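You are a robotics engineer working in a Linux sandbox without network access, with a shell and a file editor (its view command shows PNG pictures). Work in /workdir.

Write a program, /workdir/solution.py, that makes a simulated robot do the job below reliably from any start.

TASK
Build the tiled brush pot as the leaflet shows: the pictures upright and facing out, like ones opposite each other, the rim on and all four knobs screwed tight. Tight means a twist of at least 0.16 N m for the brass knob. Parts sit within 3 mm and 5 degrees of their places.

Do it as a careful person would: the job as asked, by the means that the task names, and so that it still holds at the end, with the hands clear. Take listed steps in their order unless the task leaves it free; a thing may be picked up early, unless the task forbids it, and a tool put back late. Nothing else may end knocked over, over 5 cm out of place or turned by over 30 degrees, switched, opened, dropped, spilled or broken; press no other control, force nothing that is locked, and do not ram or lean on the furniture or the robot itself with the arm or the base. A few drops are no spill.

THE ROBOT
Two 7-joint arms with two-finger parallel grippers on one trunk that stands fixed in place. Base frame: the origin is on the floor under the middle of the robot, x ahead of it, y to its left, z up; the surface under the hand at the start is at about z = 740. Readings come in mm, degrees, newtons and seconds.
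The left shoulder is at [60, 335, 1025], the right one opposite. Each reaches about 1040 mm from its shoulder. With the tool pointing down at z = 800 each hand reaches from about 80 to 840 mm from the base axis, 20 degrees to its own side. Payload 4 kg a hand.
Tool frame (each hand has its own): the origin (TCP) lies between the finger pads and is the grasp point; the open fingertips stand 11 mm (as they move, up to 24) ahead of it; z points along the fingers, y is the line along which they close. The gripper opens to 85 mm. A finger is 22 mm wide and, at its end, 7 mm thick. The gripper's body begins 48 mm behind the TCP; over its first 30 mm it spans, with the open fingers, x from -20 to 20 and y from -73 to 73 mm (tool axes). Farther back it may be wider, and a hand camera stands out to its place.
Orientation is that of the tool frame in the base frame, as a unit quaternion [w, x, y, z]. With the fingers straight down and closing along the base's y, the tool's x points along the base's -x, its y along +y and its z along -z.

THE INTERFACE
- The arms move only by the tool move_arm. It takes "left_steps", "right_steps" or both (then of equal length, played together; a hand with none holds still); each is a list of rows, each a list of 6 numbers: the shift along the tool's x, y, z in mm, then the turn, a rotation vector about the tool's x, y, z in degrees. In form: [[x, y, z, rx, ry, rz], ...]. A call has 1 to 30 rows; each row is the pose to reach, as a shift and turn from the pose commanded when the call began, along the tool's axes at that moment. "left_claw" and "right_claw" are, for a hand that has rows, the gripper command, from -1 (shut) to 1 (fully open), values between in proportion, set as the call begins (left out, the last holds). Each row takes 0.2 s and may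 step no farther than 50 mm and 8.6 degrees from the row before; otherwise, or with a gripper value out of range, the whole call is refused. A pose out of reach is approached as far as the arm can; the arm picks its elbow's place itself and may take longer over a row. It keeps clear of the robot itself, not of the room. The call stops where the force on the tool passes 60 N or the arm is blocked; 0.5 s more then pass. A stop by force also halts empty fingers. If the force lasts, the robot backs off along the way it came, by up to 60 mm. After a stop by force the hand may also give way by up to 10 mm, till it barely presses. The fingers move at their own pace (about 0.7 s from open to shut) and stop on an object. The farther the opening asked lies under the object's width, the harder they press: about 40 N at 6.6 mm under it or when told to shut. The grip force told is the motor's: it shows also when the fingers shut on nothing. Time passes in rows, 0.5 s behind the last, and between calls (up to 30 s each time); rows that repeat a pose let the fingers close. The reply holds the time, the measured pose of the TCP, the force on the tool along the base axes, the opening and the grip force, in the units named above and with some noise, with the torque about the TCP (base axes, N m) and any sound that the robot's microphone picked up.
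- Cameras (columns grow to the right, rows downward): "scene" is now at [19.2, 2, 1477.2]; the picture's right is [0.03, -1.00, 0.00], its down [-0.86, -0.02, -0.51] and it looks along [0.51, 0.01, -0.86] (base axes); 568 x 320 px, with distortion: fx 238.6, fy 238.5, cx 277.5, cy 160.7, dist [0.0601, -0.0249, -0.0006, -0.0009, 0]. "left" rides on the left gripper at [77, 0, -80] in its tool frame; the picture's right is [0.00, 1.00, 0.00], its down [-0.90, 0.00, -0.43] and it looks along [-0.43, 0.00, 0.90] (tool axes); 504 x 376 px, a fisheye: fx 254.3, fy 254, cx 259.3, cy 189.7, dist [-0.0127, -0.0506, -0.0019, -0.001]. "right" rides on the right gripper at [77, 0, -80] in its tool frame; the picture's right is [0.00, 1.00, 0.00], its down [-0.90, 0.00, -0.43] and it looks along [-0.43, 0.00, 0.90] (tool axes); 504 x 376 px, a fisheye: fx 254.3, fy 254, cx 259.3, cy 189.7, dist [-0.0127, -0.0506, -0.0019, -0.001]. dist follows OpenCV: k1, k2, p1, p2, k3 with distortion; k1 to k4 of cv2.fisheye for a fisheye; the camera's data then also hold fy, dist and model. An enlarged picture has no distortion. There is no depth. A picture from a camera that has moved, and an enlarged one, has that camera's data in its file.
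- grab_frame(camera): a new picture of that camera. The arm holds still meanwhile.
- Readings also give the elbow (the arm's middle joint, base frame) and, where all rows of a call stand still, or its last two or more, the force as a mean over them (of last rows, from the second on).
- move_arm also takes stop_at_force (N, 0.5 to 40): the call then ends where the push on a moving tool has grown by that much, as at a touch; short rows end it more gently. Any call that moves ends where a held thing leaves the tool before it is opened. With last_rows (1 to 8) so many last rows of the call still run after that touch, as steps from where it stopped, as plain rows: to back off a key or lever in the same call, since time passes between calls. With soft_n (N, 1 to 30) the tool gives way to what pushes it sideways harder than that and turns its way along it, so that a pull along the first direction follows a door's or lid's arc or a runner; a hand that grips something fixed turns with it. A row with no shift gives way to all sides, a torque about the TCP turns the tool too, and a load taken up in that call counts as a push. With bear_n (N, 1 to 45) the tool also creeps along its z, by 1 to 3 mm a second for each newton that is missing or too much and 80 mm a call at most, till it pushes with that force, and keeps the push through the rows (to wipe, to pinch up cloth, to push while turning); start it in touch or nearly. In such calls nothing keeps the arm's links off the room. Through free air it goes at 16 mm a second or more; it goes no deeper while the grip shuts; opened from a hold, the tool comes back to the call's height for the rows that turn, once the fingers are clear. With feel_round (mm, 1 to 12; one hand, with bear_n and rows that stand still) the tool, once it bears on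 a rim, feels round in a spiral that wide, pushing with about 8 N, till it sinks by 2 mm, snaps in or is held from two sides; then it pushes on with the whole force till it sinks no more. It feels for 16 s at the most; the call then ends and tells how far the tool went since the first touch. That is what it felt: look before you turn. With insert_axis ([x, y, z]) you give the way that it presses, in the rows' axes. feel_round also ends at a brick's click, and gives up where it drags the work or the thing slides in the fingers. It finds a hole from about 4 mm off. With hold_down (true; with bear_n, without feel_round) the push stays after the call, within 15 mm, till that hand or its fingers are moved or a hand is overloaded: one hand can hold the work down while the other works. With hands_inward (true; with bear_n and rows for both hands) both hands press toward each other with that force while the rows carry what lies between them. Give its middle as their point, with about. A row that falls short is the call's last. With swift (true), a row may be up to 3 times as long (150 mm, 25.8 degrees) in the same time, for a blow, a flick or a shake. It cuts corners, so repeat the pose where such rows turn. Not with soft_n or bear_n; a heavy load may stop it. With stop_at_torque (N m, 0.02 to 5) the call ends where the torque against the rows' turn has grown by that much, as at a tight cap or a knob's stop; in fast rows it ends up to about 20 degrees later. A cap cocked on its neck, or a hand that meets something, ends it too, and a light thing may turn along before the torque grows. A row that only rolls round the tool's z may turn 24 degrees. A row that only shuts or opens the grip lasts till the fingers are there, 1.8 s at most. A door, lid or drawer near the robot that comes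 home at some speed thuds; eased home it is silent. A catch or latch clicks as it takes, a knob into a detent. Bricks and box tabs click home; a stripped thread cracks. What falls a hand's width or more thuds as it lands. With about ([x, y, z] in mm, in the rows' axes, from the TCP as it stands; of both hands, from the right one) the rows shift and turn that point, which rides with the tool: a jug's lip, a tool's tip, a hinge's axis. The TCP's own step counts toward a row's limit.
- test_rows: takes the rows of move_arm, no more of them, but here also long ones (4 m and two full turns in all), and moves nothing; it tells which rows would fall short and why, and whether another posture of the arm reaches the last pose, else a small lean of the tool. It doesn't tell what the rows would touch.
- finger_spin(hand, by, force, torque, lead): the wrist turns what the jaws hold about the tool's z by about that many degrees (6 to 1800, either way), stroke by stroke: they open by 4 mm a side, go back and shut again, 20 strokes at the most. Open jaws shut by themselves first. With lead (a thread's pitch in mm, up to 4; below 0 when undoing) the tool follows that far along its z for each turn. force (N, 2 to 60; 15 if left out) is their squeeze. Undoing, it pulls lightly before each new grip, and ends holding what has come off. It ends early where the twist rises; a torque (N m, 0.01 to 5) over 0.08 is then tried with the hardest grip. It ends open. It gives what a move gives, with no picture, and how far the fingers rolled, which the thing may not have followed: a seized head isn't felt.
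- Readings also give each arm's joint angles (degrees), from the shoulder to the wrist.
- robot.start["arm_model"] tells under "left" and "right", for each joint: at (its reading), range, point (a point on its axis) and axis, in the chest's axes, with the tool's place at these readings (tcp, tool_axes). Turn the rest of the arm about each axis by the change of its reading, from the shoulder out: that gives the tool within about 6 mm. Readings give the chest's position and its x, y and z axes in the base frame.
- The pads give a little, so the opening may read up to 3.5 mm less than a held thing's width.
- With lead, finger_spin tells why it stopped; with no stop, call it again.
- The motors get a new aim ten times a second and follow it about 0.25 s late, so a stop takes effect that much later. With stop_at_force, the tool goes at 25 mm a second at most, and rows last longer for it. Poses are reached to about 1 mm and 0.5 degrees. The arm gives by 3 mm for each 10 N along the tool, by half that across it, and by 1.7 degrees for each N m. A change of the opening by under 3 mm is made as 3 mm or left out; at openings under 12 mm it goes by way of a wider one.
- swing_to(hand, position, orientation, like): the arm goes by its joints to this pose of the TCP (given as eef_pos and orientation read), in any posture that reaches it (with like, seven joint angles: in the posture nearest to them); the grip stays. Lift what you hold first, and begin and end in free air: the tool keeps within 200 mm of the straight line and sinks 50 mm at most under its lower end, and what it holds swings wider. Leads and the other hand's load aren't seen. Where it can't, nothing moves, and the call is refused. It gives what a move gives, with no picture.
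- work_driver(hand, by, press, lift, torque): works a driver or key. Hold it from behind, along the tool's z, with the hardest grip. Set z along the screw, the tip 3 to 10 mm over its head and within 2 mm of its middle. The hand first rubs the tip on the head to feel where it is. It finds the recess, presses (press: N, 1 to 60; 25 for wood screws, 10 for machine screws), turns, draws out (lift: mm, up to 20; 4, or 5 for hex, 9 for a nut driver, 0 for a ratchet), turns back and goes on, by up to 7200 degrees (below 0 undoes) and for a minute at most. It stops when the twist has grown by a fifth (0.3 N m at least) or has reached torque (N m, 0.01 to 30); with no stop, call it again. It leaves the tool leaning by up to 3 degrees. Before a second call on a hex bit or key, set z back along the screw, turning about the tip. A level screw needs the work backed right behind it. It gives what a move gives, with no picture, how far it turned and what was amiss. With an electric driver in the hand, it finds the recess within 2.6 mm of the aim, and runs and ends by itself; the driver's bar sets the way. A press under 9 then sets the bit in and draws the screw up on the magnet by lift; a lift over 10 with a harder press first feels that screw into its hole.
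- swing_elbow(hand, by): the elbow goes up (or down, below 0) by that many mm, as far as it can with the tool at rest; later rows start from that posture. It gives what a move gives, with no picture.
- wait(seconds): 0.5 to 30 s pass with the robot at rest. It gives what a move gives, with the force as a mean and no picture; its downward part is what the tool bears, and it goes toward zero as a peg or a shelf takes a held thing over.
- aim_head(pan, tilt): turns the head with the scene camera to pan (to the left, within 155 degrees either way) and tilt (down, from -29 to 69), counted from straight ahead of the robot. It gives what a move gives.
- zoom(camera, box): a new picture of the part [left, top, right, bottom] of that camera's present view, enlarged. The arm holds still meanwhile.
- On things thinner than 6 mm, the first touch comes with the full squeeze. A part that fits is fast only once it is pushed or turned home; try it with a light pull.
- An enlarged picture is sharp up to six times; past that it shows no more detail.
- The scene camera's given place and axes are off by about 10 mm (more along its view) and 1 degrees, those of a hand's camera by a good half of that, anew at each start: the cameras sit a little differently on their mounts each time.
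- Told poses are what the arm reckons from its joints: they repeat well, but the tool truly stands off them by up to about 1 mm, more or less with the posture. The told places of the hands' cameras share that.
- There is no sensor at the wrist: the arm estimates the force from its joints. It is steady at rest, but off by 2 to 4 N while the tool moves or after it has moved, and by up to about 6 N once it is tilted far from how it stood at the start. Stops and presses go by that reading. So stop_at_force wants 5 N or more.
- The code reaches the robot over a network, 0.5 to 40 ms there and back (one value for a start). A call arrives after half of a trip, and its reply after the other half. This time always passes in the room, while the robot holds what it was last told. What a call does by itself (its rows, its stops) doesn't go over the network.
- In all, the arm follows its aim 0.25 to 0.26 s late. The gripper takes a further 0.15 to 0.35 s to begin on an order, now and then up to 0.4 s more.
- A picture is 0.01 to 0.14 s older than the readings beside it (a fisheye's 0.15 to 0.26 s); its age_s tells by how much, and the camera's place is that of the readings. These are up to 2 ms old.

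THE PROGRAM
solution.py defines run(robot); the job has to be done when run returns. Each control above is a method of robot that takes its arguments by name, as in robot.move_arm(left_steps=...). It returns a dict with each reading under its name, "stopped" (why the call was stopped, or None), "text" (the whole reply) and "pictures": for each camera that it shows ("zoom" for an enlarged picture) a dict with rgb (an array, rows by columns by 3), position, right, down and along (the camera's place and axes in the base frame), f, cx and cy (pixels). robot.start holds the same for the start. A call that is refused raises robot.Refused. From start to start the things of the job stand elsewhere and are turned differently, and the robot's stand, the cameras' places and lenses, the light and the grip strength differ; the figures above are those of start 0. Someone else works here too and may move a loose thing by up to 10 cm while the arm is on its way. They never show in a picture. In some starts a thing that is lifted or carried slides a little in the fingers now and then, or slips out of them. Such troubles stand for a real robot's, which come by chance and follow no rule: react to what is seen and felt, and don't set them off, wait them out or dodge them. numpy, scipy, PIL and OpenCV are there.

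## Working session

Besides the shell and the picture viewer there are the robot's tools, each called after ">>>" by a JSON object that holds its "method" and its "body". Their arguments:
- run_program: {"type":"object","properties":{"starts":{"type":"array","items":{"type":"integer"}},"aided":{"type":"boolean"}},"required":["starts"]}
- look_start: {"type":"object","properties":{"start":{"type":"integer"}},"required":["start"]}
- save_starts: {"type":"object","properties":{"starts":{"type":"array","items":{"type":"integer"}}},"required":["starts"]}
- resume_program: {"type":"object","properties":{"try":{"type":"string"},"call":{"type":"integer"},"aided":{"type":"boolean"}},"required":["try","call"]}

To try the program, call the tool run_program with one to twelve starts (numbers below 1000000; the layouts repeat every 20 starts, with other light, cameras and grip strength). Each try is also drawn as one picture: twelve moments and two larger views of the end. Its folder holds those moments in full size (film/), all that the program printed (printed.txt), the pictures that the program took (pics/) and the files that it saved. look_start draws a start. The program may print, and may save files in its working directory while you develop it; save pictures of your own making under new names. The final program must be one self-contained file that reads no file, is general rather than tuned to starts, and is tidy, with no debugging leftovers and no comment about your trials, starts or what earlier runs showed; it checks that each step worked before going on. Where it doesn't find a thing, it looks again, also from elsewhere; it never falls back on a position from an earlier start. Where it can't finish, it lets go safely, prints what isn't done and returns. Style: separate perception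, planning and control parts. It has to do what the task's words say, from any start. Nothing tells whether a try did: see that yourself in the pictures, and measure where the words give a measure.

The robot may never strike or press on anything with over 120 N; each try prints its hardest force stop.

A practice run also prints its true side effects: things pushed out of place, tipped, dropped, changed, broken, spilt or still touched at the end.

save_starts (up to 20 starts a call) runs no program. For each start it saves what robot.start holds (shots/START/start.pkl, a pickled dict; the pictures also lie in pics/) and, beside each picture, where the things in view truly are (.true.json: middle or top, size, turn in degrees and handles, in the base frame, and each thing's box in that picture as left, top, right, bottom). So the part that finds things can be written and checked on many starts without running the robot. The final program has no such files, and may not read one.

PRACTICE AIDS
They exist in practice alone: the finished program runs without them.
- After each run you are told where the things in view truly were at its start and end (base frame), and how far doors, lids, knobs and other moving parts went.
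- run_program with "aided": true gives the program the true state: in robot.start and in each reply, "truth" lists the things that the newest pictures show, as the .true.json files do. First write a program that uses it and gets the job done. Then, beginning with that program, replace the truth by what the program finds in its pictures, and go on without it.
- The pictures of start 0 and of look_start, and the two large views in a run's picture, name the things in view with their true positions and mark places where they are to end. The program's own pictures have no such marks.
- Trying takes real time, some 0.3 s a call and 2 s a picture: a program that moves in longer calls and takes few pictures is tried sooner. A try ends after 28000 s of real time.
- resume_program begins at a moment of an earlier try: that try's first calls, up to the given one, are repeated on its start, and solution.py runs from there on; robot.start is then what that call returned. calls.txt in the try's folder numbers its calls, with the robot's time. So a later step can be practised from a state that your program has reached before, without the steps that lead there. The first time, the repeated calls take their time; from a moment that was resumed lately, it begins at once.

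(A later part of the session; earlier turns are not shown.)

```bash
cd /workdir && cat src/strays.py src/regrip.py; cat t19.py dev.py sv.py src/exp2.py
```

```text
# ======================================================================================
# Perception, 3: finding parts that have fallen, however they lie
# ======================================================================================

ANY_POSE = (3.0, 3.0, 3.0, 3.0, 3.0, 3.0)
NEARLY = (1.0, 1.0, 1.0, 1.0, 1.0, 1.0)
SIZES = {'post': (24.0, 24.0, POST_HEIGHT), 'tile': (74.5, 7.0, TILE_HEIGHT - 0.5), 'rim': (120.0, 120.0, RIM_HEIGHT)}
DIRECTIONS = 12


class Sketch:
    """The straight lines in a view, and how near each pixel is to one of each direction."""

    def __init__(self, view):
        self.view = view
        tones = np.log(cv2.GaussianBlur(view.image, (0, 0), 0.8) + 15)
        layers = (100 * tones.mean(2) - 280, 120 * (tones[..., 0] - tones[..., 2]) + 100)
        found = [cv2.createLineSegmentDetector().detect(np.clip(layer, 0, 255).astype(np.uint8))[0] for layer in layers]
        lines = np.concatenate([np.zeros((0, 2, 2))] + [np.reshape(some, (-1, 2, 2)) for some in found if some is not None])
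        spans = lines[:, 1] - lines[:, 0]
        self.nearness = np.zeros((DIRECTIONS, *view.image.shape[:2]), np.float32)
        for direction in range(DIRECTIONS):
            canvas = np.ones(view.image.shape[:2], np.uint8)
            alike = np.abs(wrap(self.direction(spans) - direction, DIRECTIONS)) < 1
            cv2.polylines(canvas, list(np.rint(lines[alike]).astype(np.int32)), False, 0)
            self.nearness[direction] = np.exp(-0.5 * (cv2.distanceTransform(canvas, cv2.DIST_L2, 3) / 2.5) ** 2)
        long = lines[np.linalg.norm(spans, axis=1) > 25]
        self.rays = np.dstack([(long - view.centre) / view.focal, np.ones((len(long), 2))]) @ view.camera[:3, :3].T

    @staticmethod
    def direction(spans):
        return np.arctan2(spans[..., 1], spans[..., 0]) * DIRECTIONS / np.pi

    def evidence(self, points, tangents):
        """For an edge through each point: above zero if a line is there, below if none is, zero outside the picture."""
        pixels, inside = self.view.project(points)
        directions = np.rint(self.direction(self.view.project(points + tangents)[0] - pixels)).astype(int) % DIRECTIONS
        columns, rows = np.moveaxis(np.rint(pixels * inside[..., None]).astype(int), -1, 0)
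        return (self.nearness[directions, rows, columns] - 0.3) * inside

    def crossings(self, other):
        """Both ends of every line in space that a line here and a line in the other view could show."""
        planes = np.cross(other.rays[:, 0], other.rays[:, 1])
        depths = (planes @ (other.view.eye - self.view.eye))[:, None] / (np.einsum('aek,bk->abe', self.rays, planes) + 1e-9)
        ends = self.view.eye + depths[..., None] * self.rays[:, None]
        sights = unit(ends.mean(2) - other.view.eye)
        spread = np.einsum('bk,bk->b', *unit(other.rays).swapaxes(0, 1))
        between = np.all(np.einsum('abk,bek->abe', sights, unit(other.rays)) > spread[:, None], axis=2)
        length = np.linalg.norm(ends[:, :, 1] - ends[:, :, 0], axis=2)
        heights = ends[..., 2] - TABLE_Z
        fits = between & (length > 30) & (length < 130) & np.all((heights > -4) & (heights < 230), axis=2)
        return np.nonzero(fits)[0], ends[fits]


def unexplained_edges(sketches, known):
    """Both ends of the straight edges in space that several views show and that belong to nothing known."""
    solids, edges = Solids(known), []
    for sketch in sketches:
        lines, ends = map(np.concatenate, zip(*(sketch.crossings(other) for other in sketches if other is not sketch)))
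        spans = ends[:, 1:] - ends[:, :1]
        points = ends[:, :1] + np.linspace(0.1, 0.9, 6)[:, None] * spans
        scores = sum(other.evidence(points, unit(spans)).mean(1) for other in sketches)
        for line in np.unique(lines):
            best = np.argmax(np.where(lines == line, scores, -np.inf))
            middle = ends[best].mean(0)
            if scores[best] > 1.2 and middle[2] > TABLE_Z + 1.5 and max(solids.clearance(point[None]) for point in points[best]) > 3:
                edges.append((scores[best], ends[best]))
    distinct = []
    for _, ends in sorted(edges, key=lambda edge: -edge[0]):
        if all(min(np.abs(ends - other).max(), np.abs(ends[::-1] - other).max()) > 5 for other in distinct):
            distinct.append(ends)
    return distinct[:150]


def boxes_on(edge, size):
    """Poses of a box that has a corner at an end of the edge and one of its own long edges along it."""
    poses = []
    for (start, end), axis in itertools.product((edge, edge[::-1]), {size.index(length) for length in size if length > 70}):
        along = unit(end - start)
        across = unit(np.cross(along, (0.31, 0.52, 0.8)))
        frame = np.roll(np.column_stack([along, across, np.cross(along, across)]), axis, axis=1)
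        poses += [pose(start, turn(along * roll) @ frame) @ pose((size[0] / 2, size[1] / 2, 0)) for roll in range(0, 360, 8)]
    return poses


def guess_boxes(kind, views, known):
    """Box-like parts that the views suggest, the likeliest first, each with a plain shape."""
    size = SIZES[kind]
    coarse, fine = (plain_shape(size[0] / 2, size[1] / 2, size[2], spacing) for spacing in (20.0, 4.0))
    sketches = [Sketch(view) for view in views]
    poses = np.reshape([boxes_on(edge, size) for edge in unexplained_edges(sketches, known)], (-1, 4, 4))
    points = np.einsum('nij,pj->npi', poses[:, :3, :3], coarse.points) + poses[:, None, :3, 3]
    lowest = points[..., 2].min(1)
    possible = (lowest > TABLE_Z - 5) & (lowest < TABLE_Z + ROD_TIP)
    poses, points = poses[possible], points[possible]
    tangents = np.einsum('nij,pj->npi', poses[:, :3, :3], coarse.tangents)
    scores = np.zeros(len(poses))
    for sketch in sketches:
        sight = np.einsum('nji,nj->ni', poses[:, :3, :3], sketch.view.eye - poses[:, :3, 3])[:, None] - coarse.points
        facing = (np.einsum('pfk,npk->npf', coarse.faces, sight) > 0).any(2)
        scores += (sketch.evidence(points, tangents) * facing).mean(1)
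    solids, guesses = Solids(known), []
    for i in np.argsort(-scores)[:3000]:
        part = Part(kind, poses[i], fine)
        distances = np.array([np.linalg.norm(part.middle - other.middle) for other in guesses])
        if np.all(distances > 8) and np.sum(distances < 60) < 3 and solids.clearance(points[i]) > -3.5:
            guesses.append(part)
        if len(guesses) == 14:
            break
    fits = sorted((fitted(part, views, ANY_POSE, known) for part in guesses), key=lambda fit: -fit[0])
    return [part for clearness, part in fits if clearness > 0.25]


def brass_in(view):
    """Which pixels look like brass, a purer yellow than any wood."""
    tones = np.log(cv2.GaussianBlur(view.image, (0, 0), 1.0) + 6)
    red, green, blue = np.moveaxis(tones, 2, 0)
    return ((2 * green - red - blue > 0.55) & (red - green > -0.03)).astype(np.uint8)


def guess_knobs(views, known):
    """Knobs, taken to stand upright, where several views show a spot of brass; the likeliest first."""
    masks, rays = [brass_in(view) for view in views], []
    for view, mask in zip(views, masks):
        _, _, sizes, middles = cv2.connectedComponentsWithStats(cv2.morphologyEx(mask, cv2.MORPH_OPEN, np.ones((3, 3))))
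        sights = np.c_[(middles - view.centre) / view.focal, np.ones(len(middles))] @ view.camera[:3, :3].T
        rays += [(view.eye, unit(sight)) for sight in sights[1:][sizes[1:, cv2.CC_STAT_AREA] > 20]]
    spots = []
    for (eye, sight), (other_eye, other_sight) in itertools.combinations(rays, 2):
        if sight @ other_sight < 0.985:
            (depth, _), (miss,), _, _ = np.linalg.lstsq(np.c_[sight, -other_sight], other_eye - eye, rcond=None)
            spot = eye + depth * sight
            if miss < 5 ** 2 and TABLE_Z + 3 < spot[2] < TABLE_Z + ROD_TIP + 20:
                spots.append(spot)
    inner, outer = (np.c_[polygon(radius, 12), np.zeros(12)] for radius in (6, 18))
    solids, knobs = Solids(known), []

    def evidence(spot):
        shown = [(view.sample(spot + np.array([inner, outer]), mask).mean(1), view.shows(spot + inner, known).mean())
                 for view, mask in zip(views, masks)]
        return sum((inside - outside - 0.25) * share for (inside, outside), share in shown)

    for score, spot in sorted(((evidence(spot), spot) for spot in spots if solids.clearance(spot[None]) > 4), key=lambda pair: -pair[0]):
        if score > 0.5 and all(np.linalg.norm(spot - knob.middle) > 16 for knob in knobs):
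            knobs.append(Part('knob', pose(spot - UP * 9.5)))
    return knobs


def guess_strays(kind, views, known):
    return guess_knobs(views, known) if kind == 'knob' else guess_boxes(kind, views, known)


def still_there(parts, views, known):
    """Those of the parts that the views suggest to be about where they were."""
    fits = [fitted(part, views, ANY_POSE, known) for part in parts]
    return [part for clearness, part in fits if clearness > 0.2]


def guess_seated(kind, places, base, views, known):
    """Parts that the views suggest in the pot's free places; a post may have come down on its rod turned any way."""
    yaws = (0, 30, 60) if kind == 'post' else (0,)
    fits = [best_fit([Part(kind, base.pose @ seats(kind, place)[0] @ upright(0, 0, 4 * bool(yaw), yaw)) for yaw in yaws],
                     views, ANY_POSE, known) for place in places]
    return [part for clearness, part in sorted(fits, key=lambda fit: -fit[0]) if clearness > 0.2]


def fitted(part, views, slack, others):
    """How clearly the views show the part near its pose, and the part as they show it."""
    seen = match([part], views, slack, others)
    return seen.support, part.at(seen.motion @ part.pose)


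def best_fit(parts, views, slack, others):
    return max((fitted(part, views, slack, others) for part in parts), key=lambda fit: fit[0])


def turned_about_middle(part, vector):
    middle = pose((0, 0, part.shape.boxes[:, 1, 2].max() / 2))
    return part.at(part.pose @ middle @ pose(rotation=turn(vector)) @ inverse(middle))


def recognise_post(guess, views, others):
    post = Part('post', guess.pose)
    clearness, post = best_fit([turned_about_middle(post, UP * yaw) for yaw in range(0, 360, 90)], views, NEARLY, others)
    ways = [post, turned_about_middle(post, 180 * unit(np.array([1.0, 1.0, 0.0])))]
    return clearness, max(ways, key=lambda way: support([Part('post', way.pose, SHAPES['post ends'])], views, others))


def yellow_stripe(tile, views, others):
    """How much yellower than its middle the top of the tile's -y face looks."""
    x, z = np.meshgrid(np.linspace(-33, 33, 23), (95.5, 84, 70, 55))
    points = transform(tile.pose, np.dstack([x, np.full(x.shape, -3.6), z]))
    stripes = [0.0]
    for view in views:
        shown = view.shows(points.reshape(-1, 3), others).reshape(x.shape)
        if unit(view.eye - tile.middle) @ tile.pose[:3, 1] < -0.12 and shown.mean(1).min() > 0.2:
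            tones = np.log(view.sample(points) + 4)
            yellow = tones[..., :2].min(2) - tones[..., 2]
            stripes.append(np.median(yellow[0][shown[0]]) - np.median(yellow[1:][shown[1:]]))
    return max(stripes)


def recognise_tile(guess, views, others):
    """A tile that hides its picture is taken to have it underneath, with its top towards the robot."""
    clearness, tile = fitted(Part('tile', guess.pose), views, NEARLY, others)
    ways = [turned_about_middle(tile, vector) for vector in np.r_[np.zeros((1, 3)), 180 * np.eye(3)]]
    tile = max(ways, key=lambda way: yellow_stripe(way, views, others))
    if yellow_stripe(tile, views, others) > 0.3:
        tile.picture = picture_on(tile, views, others)
        return clearness, tile
    return clearness, max(ways, key=lambda way: way.pose[2, 1] + way.pose[2, 2] - 0.2 * way.pose[0, 2])


def recognise_rim(guess, views, others):
    rim = Part('rim', guess.pose)
    return fitted(rim if rim.pose[2, 2] > 0 else turned_about_middle(rim, (180, 0, 0)), views, NEARLY, others)


def recognise_knob(guess, views, others):
    """Tries the knob's axis in every direction, then its flats."""
    nearer = [knob for knob in guess_knobs(views, others) if np.linalg.norm(knob.middle - guess.middle) < 15]
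    knob = Part('knob', pose(nearer[0].pose[:3, 3] if nearer else guess.middle - UP * 9.5))
    ways = [turned_about_middle(knob, turn(UP * heading) @ (tilt, 0, 0))
            for tilt, count in ((0, 1), (35, 6), (65, 9), (90, 12), (125, 9), (155, 6), (180, 1))
            for heading in np.arange(count) * 360 / count]
    knob = best_fit(ways, views, (1.5, 1.5, 1.5, 12, 12, 8), others)[1]
    return best_fit([turned_about_middle(knob, UP * yaw) for yaw in (0, -10, 10)], views, (1, 1, 1, 4, 4, 4), others)


def recognise(guess, views, others):
    """The part that close views show near a guess, with its pose and which way round it is; or None."""
    if guess.kind != 'knob':
        guess = fitted(guess, views, ANY_POSE, others)[1]
    clearness, part = {'post': recognise_post, 'tile': recognise_tile, 'rim': recognise_rim,
                       'knob': recognise_knob}[guess.kind](guess, views, others)
    return part if clearness > 0.25 else None


# ======================================================================================
# Planning, 2: standing up a part that has fallen
# ======================================================================================

MOST_TILT = 62.0  # of the tool
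FINGER_ROOM = 10.0  # how much wider than the part the fingers open
APPROACH = 45.0
LAID_DOWN = 8.0  # the cost of leaving a part lying, to be stood up with another grip
TABLE_SPOTS = list(itertools.product(range(430, 721, 58), range(-480, 401, 55)))

# Patches that the pads can take: a frame whose y axis is the closing line, the width, and half sizes along x and z
PATCHES = {
    'post': [(upright(0, 0, z, yaw), 24.0, 12, 15) for z in (18, 52, 87) for yaw in (0, 90)],
    'tile': [(upright(x, 0, z), 7.0, 14, 14) for x, z in ((0, 84), (0, 14), (-23, 50), (23, 50), (-23, 84), (23, 84))]
    + [(upright(0, 0, z, 90), 74.5, 3.5, 12) for z in (20, 50, 80)],
    'rim': [(upright(0, 0, 0, side) @ pose((0, 47.5, 6)), 25.0, 15, 6) for side in range(0, 360, 90)],
    'knob': [(upright(0, 0, 8.7, yaw), 21.2, 2.9, 4.6) for yaw in range(0, 180, 30)],
}
LYING_TURNS = {'post': range(0, 360, 90), 'tile': (0, 180), 'rim': (), 'knob': range(0, 360, 30)}
HARMLESS_DROP = {'post': 0.0, 'tile': 0.0, 'rim': 0.0, 'knob': 2.5}


@dataclass
class Regrip:
    hand: str
    width: float
    grasp: np.ndarray
    rest: np.ndarray = None


def on_table(part, rotation):
    """The part's pose, turned that way, with its middle over the origin and its lowest point on the table."""
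    turned = part.at(pose(rotation=rotation))
    lowest = transform(turned.pose, part.shape.points)[:, 2].min()
    return pose((*-turned.middle[:2], TABLE_Z - lowest), rotation)


def resting_ways(part):
    """(Cost, pose) for standing upright and for lying with the top towards -x."""
    lying = [turn([0, 0, -90]) @ turn([90, 0, 0]) @ turn(UP * yaw) for yaw in LYING_TURNS[part.kind]]
    return [(0.0, on_table(part, np.eye(3)))] + [(LAID_DOWN, on_table(part, rotation)) for rotation in lying]


def headroom(tool, width):
    """How far the gripper stays over the table, with more to spare the farther back it is."""
    body = gripper_shape(width).skin
    spare = 0.1 * np.maximum(fingertip_reach(width) - 12 - body[:, 2], 0)
    return float(np.min(transform(tool, body)[:, 2] - spare)) - TABLE_Z


def slanting_grasps(part):
    """(Cost, width, tool pose in the part's frame) for grips that suit the part as it lies and some way to rest it."""
    offsets = np.array(list(itertools.product(range(-12, 13, 2), [0], range(-4, 19, 1))), float)
    ways = resting_ways(part)
    for (frame, width, half_x, half_z), angle, roll in itertools.product(PATCHES[part.kind], range(0, 360, 15), (0, 180)):
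        tip = fingertip_reach(width)
        aimed = backed(frame @ pose(rotation=turn([0, angle, 0]) @ turn(UP * roll)), tip)
        pick = part.pose @ aimed
        if tool_tilt(pick) > MOST_TILT:
            continue
        grid = list(itertools.product(np.linspace(-half_x, half_x, 9), [0], np.linspace(-half_z, half_z, 9)))
        patch = transform(inverse(aimed) @ frame, grid) - offsets[:, None]
        areas = 4 * half_x * half_z * np.mean((np.abs(patch[..., 0]) < 11) & (patch[..., 2] < tip), axis=1)
        areas[headroom(pick, width) + offsets @ pick[2, :3] < 1] = 0
        lever = np.linalg.norm(transform(part.pose, frame[:3, 3]) - part.middle)
        for _, rest in ways:
            put = rest @ aimed
            if tool_tilt(put) <= MOST_TILT:
                clear = headroom(put, width) + offsets @ put[2, :3] > 1 - HARMLESS_DROP[part.kind]
                best = np.argmax(clear * areas - 0.3 * np.linalg.norm(offsets, axis=1))
                if clear[best] and areas[best] > 15:
                    cost = 40 / areas[best] + lever / 60 + (tool_tilt(pick) / 50) ** 2
                    yield cost, width, aimed @ pose(offsets[best])
                    break


def tightness(tool, width, solids):
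    """How tight it is for the opened gripper on its way down and along its fingers to a pose."""
    body = gripper_shape(min(width + FINGER_ROOM, 85)).skin
    way = [backed(tool, back) for back in np.linspace(0, APPROACH, 4)]
    gap = min(room(one, body, solids) for one in way + [raised(way[-1], up) for up in (35, 70, 110)])
    return np.inf if gap < 1.5 else (max(0, 20 - gap) / 10) ** 2


def free_spots(others):
    """(Cost, place) for the spots on the table that have room round them."""
    solids = Solids(others)
    gaps = [solids.clearance(np.array([(x, y, TABLE_Z + 5)]), 130) for x, y in TABLE_SPOTS]
    return [(((130 - gap) / 40) ** 2, np.array([x, y, TABLE_Z])) for (x, y), gap in zip(TABLE_SPOTS, gaps) if gap > 40]


def plan_rests(hand, tool, held, width, spots, solids):
    """Goes through (cost, pose) for putting down a part that is held at a pose, the best first."""
    grasp, options = inverse(held.pose), []
    for way_cost, way in resting_ways(held):
        tilt = tool_tilt(way @ grasp)
        if tilt > MOST_TILT + 4 or headroom(way @ grasp, width) < -0.5 - HARMLESS_DROP[held.kind]:
            continue
        for (cost, spot), yaw in itertools.product(spots, range(-45, 46, 30) if way_cost else range(0, 360, 30)):
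            rest = upright(*spot[:2], 0, bearing(spot - shoulder(hand)) + yaw) @ way
            cost += way_cost + (tilt / 50) ** 2 + flat_distance(rest, tool) / 400
            options.append((cost, rest))

    def further_cost(rest):
        put = rest @ grasp
        cost = strain(hand, put) + strain(hand, raised(put, 60)) + abs(winding(hand, put) - winding(hand, tool)) / 300
        if np.isinf(cost) or solids.clearance(held.at(rest).skin) < 15:
            return np.inf
        return cost + tightness(put, width, solids)

    return ranked(options, further_cost)


def plan_regrips(part, others, whim):
    """Goes through the ways to take a part from where it lies and put it down better, the best first."""
    spots, solids, with_part = free_spots(others), Solids(others), Solids([part, *others])
    options = []
    for (cost, width, grasp), hand in itertools.product(slanting_grasps(part), SIDES):
        pick = part.pose @ grasp
        cost += whim() + strain(hand, pick) + strain(hand, backed(pick, APPROACH))
        options.append((cost, Regrip(hand, width, grasp)))

    def further_cost(plan):
        pick = part.pose @ plan.grasp
        if np.isinf(tightness(pick, plan.width, with_part)):
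            return np.inf
        cost, plan.rest = next(plan_rests(plan.hand, pick, part.at(inverse(plan.grasp)), plan.width, spots, solids),
                               (np.inf, None))
        return cost + tightness(pick, plan.width, solids)

    return (plan for _, plan in ranked(options, further_cost))


def rest_as_held(hand, part, spots):
    """Where to lower a part just as it is held, if there is no better way to put it down."""
    spot = min(spots, key=lambda option: option[0] + np.linalg.norm(option[1] - shoulder(hand)) / 100)[1]
    return shifted(on_table(part, part.pose[:3, :3]), (*spot[:2], 0))
import re,sys,glob
def wrap(a): return (a+180)%360-180
for run in sys.argv[1:]:
    L=open(f'runs/{run}/log.txt').read().split('\n')
    cur=None; out=[]
    for l in L:
        if '> screw' in l: cur=[]; out.append(cur)
        if ('< screw' in l or 'PRINT' in l): cur=None
        m=re.search(r'knob \[[^]]*\] z(\d+) y(-?\d+) t[\d.]+ base\[(-?[\d.]+)',l)
        if cur is not None and m:
            mz=re.search(r'Mz (\S+)',l).group(1)
            cur.append((int(m[1]),wrap(int(m[2])-float(m[3])),'finger' in l,'stop_at_torque' in l,'STOP' in l))
    for c in out:
        if not c: continue
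        tot=0
        for a,b in zip(c,c[1:]):
            d=(a[1]-b[1])%360
            tot+= d-360 if d>330 else d
        pre=0
        for a,b in zip(c,c[1:]):
            if b[2]: break
            d=(a[1]-b[1])%360; pre+= d-360 if d>330 else d
        print(run,'z',c[0][0],c[-1][0],'total',tot,'before spin',pre,'torque stops',sum(x[3] and x[4] for x in c))
import pickle,sys,time,json,os
for m in ('geometry','parts','edges','survey','strays','planning','regrip'):
    if os.path.exists(f'/workdir/src/{m}.py'): exec(compile(open(f'/workdir/src/{m}.py').read(),m,'exec'))
from dump import sheet
np.set_printoptions(precision=2,suppress=True,linewidth=160)
def mkview(s,err=np.eye(4)):
    p=s['pic']; R=np.c_[p['right'],p['down'],p['along']]; U,_,V=np.linalg.svd(R)
    return View(cv2.imdecode(p['png'],1).astype(np.float32),pose(p['position'],U@V)@err,p['f'],np.array([p['cx'],p['cy']]),[Part('gripper',s['tool'],gripper_shape(s['width']))])
KIND={'pot base':'base','grooved post':'post','tall fish tile':'tile','tall flower tile':'tile','square rim':'rim','brass knob':'knob','peg stand':'stand','tile rack':'rack'}
def truth_parts(tr): return [Part(KIND[t['name']],upright(*t['centre'][:2],t['foot_top_z'][0],t['yaw'])) for t in tr if t['name'] in KIND]
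def overlay(view,parts,others=(),sc=1):
    im=np.ascontiguousarray(cv2.resize(np.clip(view.image,0,255).astype(np.uint8),None,fx=sc,fy=sc,interpolation=cv2.INTER_CUBIC))
    e=read_edges(parts,[view],others,3.0)
    if e is None: return im
    tol=np.hypot(.25,.8*e.grain); o,c=e.nearest(np.zeros(len(tol)),1.5*tol); ok=(abs(o)<1.5*tol)&(c>.2)
    for u,k in zip((view.project(e.points)[0]+.5)*sc-.5,ok): cv2.circle(im,(int(u[0]*16),int(u[1]*16)),18,(0,255,0) if k else (255,0,255),-1,cv2.LINE_AA,4)
    return im
def moved(parts,m): return [p.at(m.motion@p.pose) for p in parts]
def load(s): return pickle.load(open(f'/workdir/runs/009_start{s}/shots.pkl','rb'))
def dbg(run):
    import glob
    return pickle.load(open(glob.glob(f'/workdir/runs/{run}/dbg.pkl')[0],'rb'))
def dview(D,i):
    s=D['views'][i]
    return View(cv2.imdecode(s['png'],1).astype(np.float32),s['camera'],s['focal'],s['centre'],[Part('gripper',s['tool'],gripper_shape(round(s['width'])))]+[Part(*l) for l in s['load']])
def dfit(D,k):
    f=D['fits'][k]; return [Part(*p) for p in f['parts']],[dview(D,i) for i in f['views']],f['slack'],[Part(*p) for p in f['others']],f['frame']
from dev import *
D=dbg(sys.argv[1]); ims=[]; lab=[]
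for a in sys.argv[4:]:
    if a[0]=='f':
        k=int(a[1:]); P,V,_,O,_=dfit(D,k); M=D['fits'][k]['motion']
        ims.append(overlay(V[0],[p.at(M@p.pose) for p in P],O))
    else: ims.append(cv2.imdecode(D['views'][int(a)]['png'],1))
    lab.append(a)
sheet(ims,int(sys.argv[2]),float(sys.argv[3]),'v/d.png',lab)
def _run(robot):
    import random
    B = Builder(robot); b = B.bench
    b.take_stock()
    rnd = random.Random(int(abs(b.base.pose[0, 3]) * 100))
    homes = [p.at(p.pose) for p in b.loose]
    def drop(arm, place, seat):
        kind = arm.load.kind
        hover = raised(b.base.pose @ seat @ inverse(arm.load.pose), HANDLING[kind].hover)
        st = route(arm.hand, arm.pose, arm.yaw, hover, arm.body, Solids(b.things()))
        path = sum(st, []); k = int(len(path) * rnd.uniform(0.15, 0.85))
        if k > len(st[0]) + 2: arm.follow(st[0], 42.0); arm.follow(path[len(st[0]):k], 42.0)
        else: arm.follow(path[:k], 42.0)
        rest = path[k:len(st[0])] if k < len(st[0]) - 3 else path[k:]
        rows = rows_along([arm.pose] + rest, 42.0, ROW_SWING)[:6]
        log('TAG drop', kind, arm.carried()[0].middle); arm.load = None
        arm.send(rows, **{f'{arm.hand}_claw': (HANDLING[kind].width + 7) / 42.5 - 1})
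        arm.send([arm.pose] * 4)
        arm.glide(within_reach(arm.hand, at_height(arm.pose, 1040)))
    B.mount = drop
    for kind, picture, place in (('knob', None, 0), ('knob', None, 1), ('knob', None, 2), ('rim', None, 0), ('tile', 'fish', 0), ('post', None, 1), ('tile', 'flower', 3), ('post', None, 2), ('tile', 'flower', 1), ('post', None, 3)):
        if kind == 'rim' and rnd.random() < 0.5: continue
        try: B.do_step(kind, picture, [place])
        except Mishap as m:
            print(m)
            for arm in b.arms.values():
                arm.load = None; arm.glide(within_reach(arm.hand, at_height(arm.pose, CRUISE_Z)))
    n0 = len(STATE['views'])
    for hand in sorted(SIDES, key=lambda hand: hand != b.active): b.survey(b.arms[hand], survey_poses(hand))
    log('TAG survey', n0, len(STATE['views']))
    things = {(t['name'], tuple(t['centre'])): t for v in STATE['views'][n0:] for t in v['truth'] if KIND.get(t['name']) in KIT}
    strays = [t for t in things.values() if min(np.linalg.norm(h.middle - t['centre']) for h in homes) > 8]
    for t in sorted(strays, key=lambda t: t['centre'][1] * SIDES[b.active] * -1):
        c = np.array(t['centre']); arm = b.arms['left' if c[1] > 0 else 'right']; ids = []
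        _print(t['name'], t['centre'], 'tilt', t['tilt'], 'yaw', t['yaw'])
        try:
            for yaw in bearing(c - shoulder(arm.hand)) + SIDES[arm.hand] * np.array([60, 180, 300])[::1 if winding(arm.hand, arm.pose) < 180 else -1]:
                tool = within_reach(arm.hand, tool_pose(np.r_[c[:2], 935] + turn([0, 0, yaw]) @ (-15, 0, 0), yaw), 712)
                arm.set_opening(85); b.go(arm, tool)
                ids.append(arm.snap(arm.lens.box_around(arm.pose, c[None], 45 if 'knob' in t['name'] else 90), arm.occluders()).id)
        except Mishap as m: print(m)
        log('TAG close', json.dumps(dict(t=t, ids=ids)))
import json
```

```bash
cd /workdir && ls runs | tail -8; grep -n "> screw" runs/023_start0/log.txt; awk '/> screw/{c++} c>=2 && c<=3' runs/023_start0/log.txt | cut -c1-260 | tail -70
```

```text
016_start37
017_start36
018_start36
019_start36
020_start35
021_start35
022_start0
023_start0
575:[316|472] > screw (2, Screwing(turned=0.0, run_down=False, snug=False, tight=False))
623:[352|577] > screw (2, Screwing(turned=1620.2890363611448, run_down=True, snug=False, tight=False))
674:[377|724] > screw (2, Screwing(turned=2147.289036361145, run_down=True, snug=True, tight=False))
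740:[413|786] > screw (3, Screwing(turned=0.0, run_down=False, snug=False, tight=False))
783:[446|885] > screw (3, Screwing(turned=1624.7654696728662, run_down=True, snug=False, tight=False))
837:[472|1044] > screw (3, Screwing(turned=2182.765469672866, run_down=True, snug=True, tight=False))
896:[501|1091] > screw (0, Screwing(turned=0.0, run_down=False, snug=False, tight=False))
942:[536|1184] > screw (0, Screwing(turned=1620.6659723474122, run_down=True, snug=False, tight=False))
994:[561|1341] > screw (0, Screwing(turned=2163.665972347412, run_down=True, snug=True, tight=False))
1059:[596|1388] > screw (1, Screwing(turned=0.0, run_down=False, snug=False, tight=False))
1104:[630|1479] > screw (1, Screwing(turned=1622.5120088827025, run_down=True, snug=False, tight=False))
1159:[658|1628] > screw (1, Screwing(turned=2164.5120088827025, run_down=True, snug=True, tight=False))
[377|724]       move_a l 4 {} [411.6  78.2 953. ] F [-1.6  0.8 -1. ] w 38.1 g 0.0 j [ -3  36 -63  95  34  69 135] Mz -0.16  
[377|724] < screw 
[377|724] < do_step 
[377|724] > do_step ('twist', None, [2])
[377|724] > screw (2, Screwing(turned=2147.289036361145, run_down=True, snug=True, tight=False))
[378|729]       move_a l 20 {} [411.4  77.5 951.4] F [-2.4  0.9 -0.7] w 38.1 g 0.0 j [ 17  24 -26  96  11  62  14] Mz 0.17  
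[379|734]       move_a l 22 {} [411.2  78.2 951.7] F [-1.8  1.   0.2] w 38.1 g 0.0 j [  40   21    6   97   -2   60 -112] Mz -0.11  
[380|734]   fit#248 match_near_first/follow_pot basex11 v79x1 s0.36 n747 d[-0.   0.1  0.1] r[ 0.  -0.  -1.2] vs truth [0.6 0.3 0.9] yaw -90.1
[380|734]   fit#249 match_near_first/follow_pot basex11 v79x1 s0.36 n747 d[-0.   0.1  0.1] r[ 0.  -0.  -1.3] vs truth [0.6 0.3 0.9] yaw -90.2
[380|734]   fit#250 follow_pot basex1 v79x1 s0.45 n179 d[-0.2  0.5  0. ] r[-0.   0.  -0.1] vs truth [0.4 0.7 0.9] yaw -90.2
[381|734]   fit#251 match_near_first/locate knobx1 v80x1 s0.35 n122 d[-0.1 -0.9 -1.5] r[ 1.8 -0.7 -0.6] vs truth [ 0.2 -0.1 -0.7] yaw -90.7
[381|734]   fit#252 reach_knob/screw knobx1 v80x1 s0.37 n122 d[-0.  -0.2 -0.4] r[ 0.2  0.  -1.4] vs truth [ 0.1 -0.3 -1.2] yaw -92.1
[381|734]   fit#253 reach_knob/screw knobx1 v80x1 s0.48 n125 d[0.  0.3 0.6] r[-0.7 -0.4 -1.7] vs truth [ 0.2  0.2 -0.2] yaw -102.4
[381|734]   fit#254 reach_knob/screw knobx1 v80x1 s0.45 n123 d[0.  0.3 0.7] r[-0.4 -0.2  4.9] vs truth [0.2 0.3 0. ] yaw -75.8
[382|736]       move_a l 4 {} [412.6  78.4 910.2] F [-0.3  1.3  0.7] w 38.1 g 0.0 j [  42   25   10  101   -5   54 -126] Mz 0.21  | knob [ -0.6  -0.4 -32.2] z869 y139 t0 base[169.0]
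[383|737]       move_a l 3 {} [412.3  79.4 896.3] F [-2.3  2.2 -0.1] w 38.1 g 0.0 j [  42   26   10  102   -5   51 -126] Mz 0.19  | knob [ -0.3  -1.4 -18.3] z869 y139 t0 base[169.0]
[384|738]       move_a l 1 {} [412.1  78.4 896. ] F [-2.9  1.3  1. ] w 38.1 g 0.0 j [  42   26   10  102   -5   52 -126] Mz 0.22  | knob [ -0.1  -0.4 -18. ] z869 y139 t0 base[169.0]
[385|738]       move_a l 1 {} [412.2  78.5 896.2] F [-2.8  1.5  1.1] w 38.1 g 0.0 j [  42   26   10  102   -5   52 -126] Mz 0.22  | knob [ -0.2  -0.5 -18.2] z869 y139 t0 base[169.0]
[385|738]    homed [-0.1 -0.3  0.1] ang [0.2 0.2 0.1]
[386|740]       move_a l 1 {'left_claw': -1.0} [411.8  78.6 896.3] F [-3.5  0.6  0.6] w 21.8 g 40.0 j [  42   26   10  102   -6   51 -126] Mz 0.15  | knob [  0.2  -0.6 -18.3] z869 y139 t0 base[169.0]
[387|743]       move_a l 15 {'bear_n': 12.0} [411.6  77.8 895.3] F [-5.5  1.8 12.1] w 21.5 g 40.0 j [  40   26    6  102   -4   51 -114] Mz 0.32  | knob [  0.4   0.2 -17.3] z869 y139 t0 base[169.0]
[388|744]       move_a l 1 {} [411.6  77.8 895.3] F [-3.6  0.   4. ] w 21.5 g 39.0 j [  40   26    6  102   -4   51 -114] Mz 0.3  | knob [  0.4   0.2 -17.3] z869 y139 t0 base[169.0]
[389|745]       move_a l 1 {'left_claw': -0.10588235294117643} [413.   78.7 893. ] F [-0.2  1.4  0.4] w 38.5 g 0.0 j [  39   26    6  102   -4   50 -114] Mz 0.18  | knob [ -1.   -0.7 -15. ] z869 y139 t0 base[169.0]
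[390|746]       move_a l 4 {} [412.1  78.3 948.7] F [-1.6  0.5 -0.7] w 38.5 g 0.0 j [  40   22    7   97   -3   60 -115] Mz 0.11  
[390|746] < screw 
[390|746] < do_step 
[390|746] > do_step ('knob', None, [0, 1, 3])
[390|746] > pick ('right', 'knob', array([ 492.8, -430.9,  739.8]), 3, 'tilt', 0)
[391|750]       move_a l 5 {} [ 412.1   78.2 1085.2] F [-1.1  1.2 -0.8] w 38.5 g 0.0 j [  40   16    7   80   -2   83 -116] Mz 0.02  
[392|756]       move_a l 28 {} [ 419.9  539.9 1086.6] F [-1.1 -0.1 -0.1] w 38.5 g 0.0 j [-22  14  10  82  -2  83 143] Mz 0.04  
[393|762]       move_a r 25 {} [ 493.  -430.8 1085.1] F [-1.2 -2.3  0.4] w 38.1 g 0.0 j [ -5  18  11  77  -3  84 -44] Mz 0.3  
[394|765]       move_a r 14 {} [ 492.2 -430.8  820.5] F [ 0.1 -1.  -0.6] w 38.1 g 0.0 j [ -7  34   9 105  -8  40 -39] Mz 0.11  
[395|765]   fit#255 match_near_first/locate knobx1 v81x1 s0.56 n103 d[0.1 0.1 0.9] r[0.  0.  1.1] vs truth [-0.1  0.2  0.9] yaw 72.5
[395|765]   fit#256 match_near_first/locate knobx1 v81x1 s0.59 n103 d[0.1 0.1 1. ] r[0.  0.  2.8] vs truth [-0.1  0.2  1. ] yaw 74.2
[395|765]   fit#257 pick/g knobx1 v81x1 s0.59 n103 d[ 0.1 -0.2  0.4] r[0.  0.  2.2] vs truth [-0.   0.1  1.3] yaw 74.6
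[395|765]   fit#258 pick/g knobx1 v81x1 s0.45 n105 d[ 0.   0.1 -0.4] r[ 0.  -0.   5.4] vs truth [-0.   0.3  0.5] yaw 67.9
[395|765]   fit#259 pick/g knobx1 v81x1 s0.51 n109 d[-0.   0.  -0.3] r[ 0.   0.  -4.2] vs truth [-0.1  0.2  0.6] yaw 78.3
[396|766]       move_a r 1 {} [ 493.4 -430.7  806.4] F [-1.6 -3.2  0.2] w 38.1 g 0.0 j [ -7  36   7 105  -7  38 -37] Mz 0.07  | knob [ -0.4  -0.3 -57.4] z740 y-72 t0 base[169.0]
[397|768]       move_a r 9 {'stop_at_force': 8.0} [ 493.  -431.4  766.3] F [-0.7 -2.2  1. ] w 38.1 g 0.0 j [ -8  41   7 106  -8  32 -36] Mz 0.37  | knob [  0.    0.4 -17.3] z740 y-72 t0 base[169.0]
[398|769]       move_a r 1 {'right_claw': -1.0} [ 493.  -431.4  766.5] F [-0.7 -2.2  1.3] w 21.1 g 40.0 j [ -8  41   7 106  -8  32 -36] Mz 0.39  | knob [  0.    0.4 -16.5] z740 y-74 t0 base[169.0]
[399|771]       move_a r 5 {} [ 493.  -431.5  786.6] F [ 0.  -3.2  1. ] w 21.1 g 40.0 j [ -8  38   7 106  -8  35 -36] Mz 0.09  | knob [  0.    0.5 -16.6] z760 y-74 t0 base[169.0]
[400|771]   fit#260 near knobx1 v82x1 s0.61 n95 d[-0.4  0.3 -0.5] r[ 0.  -1.4 -0.5] vs truth [-0.6  0.1 -0.2] yaw 76.2
[400|771]   fit#261 near knobx1 v82x1 s0.61 n95 d[-0.4  0.3 -0.5] r[ 0.  -1.4 -0.5] vs truth [-0.6  0.1 -0.2] yaw 76.2
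[400|771]   fit#262 near knobx1 v82x1 s0.61 n95 d[-0.4  0.3  6.5] r[ 0.  -1.4 -0.4] vs truth [-0.6  0.1 -0.1] yaw 76.2
[400|771]   fit#263 near knobx1 v82x1 s0.60 n96 d[-0.4  0.3 -0.4] r[-0.  -0.1 -0.1] vs truth [-0.6  0.1 -0.1] yaw 76.5
[400|771] < pick True
[400|771] > mount 
[401|773]       move_a r 5 {} [ 492.9 -431.5  948.5] F [ 0.2 -2.8 -1.2] w 21.1 g 40.0 j [ -5  23  10  95  -4  61 -39] Mz 0.11  | knob [  0.1   0.5 -17.5] z922 y-74 t0 base[169.0]
[402|776]       move_a r 12 {} [396.4  -9.  948.3] F [ 0.6 -2.3  0.3] w 21.1 g 40.0 j [ 36  27 -10  90   4  63 -58] Mz -0.05  | knob [ -0.4   0.  -17.3] z922 y-27 t0 base[169.0]
[403|777]       move_a r 3 {} [396.3  -9.9 933.4] F [ 0.3 -3.3  0.9] w 21.1 g 40.0 j [ 36  28 -10  91   5  61 -59] Mz -0.02  | knob [ -0.3  -0.1 -17.4] z907 y-27 t0 base[169.0]
[404|777]   fit#264 match_near_first/follow_pot basex11 v83x1 s0.43 n655 d[-0.8 -0.3 -0.1] r[ 0. -0.  0.] vs truth [-0.4  0.5  0.8] yaw -90.1
[404|777]   fit#265 match_near_first/follow_pot basex11 v83x1 s0.43 n654 d[-0.8 -0.3 -0.1] r[ 0.  -0.   0.1] vs truth [-0.4  0.4  0.8] yaw -90.1
[404|777]   fit#266 follow_pot basex1 v83x1 s0.46 n114 d[-0.   0.3  0. ] r[ 0.  -0.   0.1] vs truth [-0.4  0.8  0.8] yaw -90.1
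[405|777]   fit#267 near knobx1 v84x1 s0.57 n95 d[ 0.5  0.5 -0.1] r[ 0.3  0.4 -0.5] vs truth [-0.2  0.5  0.6] yaw 75.4
[405|777]   fit#268 near knobx1 v84x1 s0.56 n95 d[ 0.1  0.4 -0.6] r[ 0.3  0.2 -0.5] vs truth [-0.1  0.5  0.6] yaw 75.5
[405|777]   fit#269 near knobx1 v84x1 s0.56 n96 d[0.  0.4 6.4] r[ 0.4  0.3 -0.5] vs truth [-0.2  0.5  0.6] yaw 75.5
[405|777]   fit#270 near knobx1 v84x1 s0.55 n97 d[ 0.5  0.5 -0.1] r[ 0.1  0.2 -0.2] vs truth [-0.1  0.5  0.6] yaw 75.7
[406|778]       move_a r 1 {} [393.9 -10.4 927.6] F [ 0.5 -0.4  0. ] w 21.1 g 40.0 j [ 37  27  -9  93   5  59 -59] Mz 0.16  | knob [  0.1   0.4 -17.6] z901 y-27 t0 base[169.0]
[407|779]       move_a r 3 {} [394.6  -9.5 908.5] F [ 0.  -2.7 -1.1] w 21.1 g 39.0 j [ 36  29  -9  95   5  56 -59] Mz 0.14  | knob [ -0.6  -0.5 -17.5] z882 y-27 t1 base[169.0]
[408|780]       move_a r 1 {} [394.8  -9.5 908.6] F [-0.9 -3.7 -0.2] w 21.1 g 40.0 j [ 37  29  -9  94   6  56 -60] Mz 0.25  | knob [  0.2  -0.5 -16.6] z882 y-27 t0 base[169.0]
[409|781]       move_a r 1 {} [394.8 -10.9 908.4] F [-0.2 -0.9 -1.6] w 21.1 g 40.0 j [ 37  29  -9  94   6  56 -59] Mz 0.15  | knob [  0.2  -0.1 -17.4] z882 y-27 t0 base[169.0]
[410|781]       move_a r 1 {} [393.7  -9.7 908.4] F [ 0.2 -3.5 -0.9] w 21.1 g 40.0 j [ 37  29  -9  95   5  56 -59] Mz 0.09  | knob [  0.3  -0.3 -17.4] z882 y-28 t1 base[169.0]
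[410|781]    homed [-0.6  0.5 -0.1] ang [ 0.4 -0.1 -0.4]
[411|783]       move_a r 9 {'stop_at_force': 6.0} [394.1  -9.8 901.6] F [ 0.6 -2.8 -0.5] w 20.7 g 40.0 j [ 37  29  -9  95   6  54 -59] Mz 0.27 STOP | knob [ -0.1  -0.2 -17.6] z875 y-30 t0 base[169.0]
[412|785]       move_a r 6 {'stop_at_force': 6.0} [394.2  -9.7 901.6] F [ 0.9 -3.   1.1] w 20.7 g 40.0 j [ 37  30  -9  95   5  55 -59] Mz 0.23 STOP | knob [ -0.2  -0.3 -17.6] z875 y-30 t0 base[169.0]
[412|785] GAP knob True 0.1 1
[413|786]       move_a r 1 {'right_claw': -0.10588235294117643} [394.1  -9.6 901.6] F [ 0.  -3.   0.9] w 37.7 g 0.0 j [ 37  30  -9  95   6  55 -60] Mz 0.13  | knob [ -0.1  -0.4 -17.6] z875 y-30 t0 base[169.0]
[413|786] < mount 
[413|786] < do_step 
[413|786] > do_step ('twist', None, [3])
```

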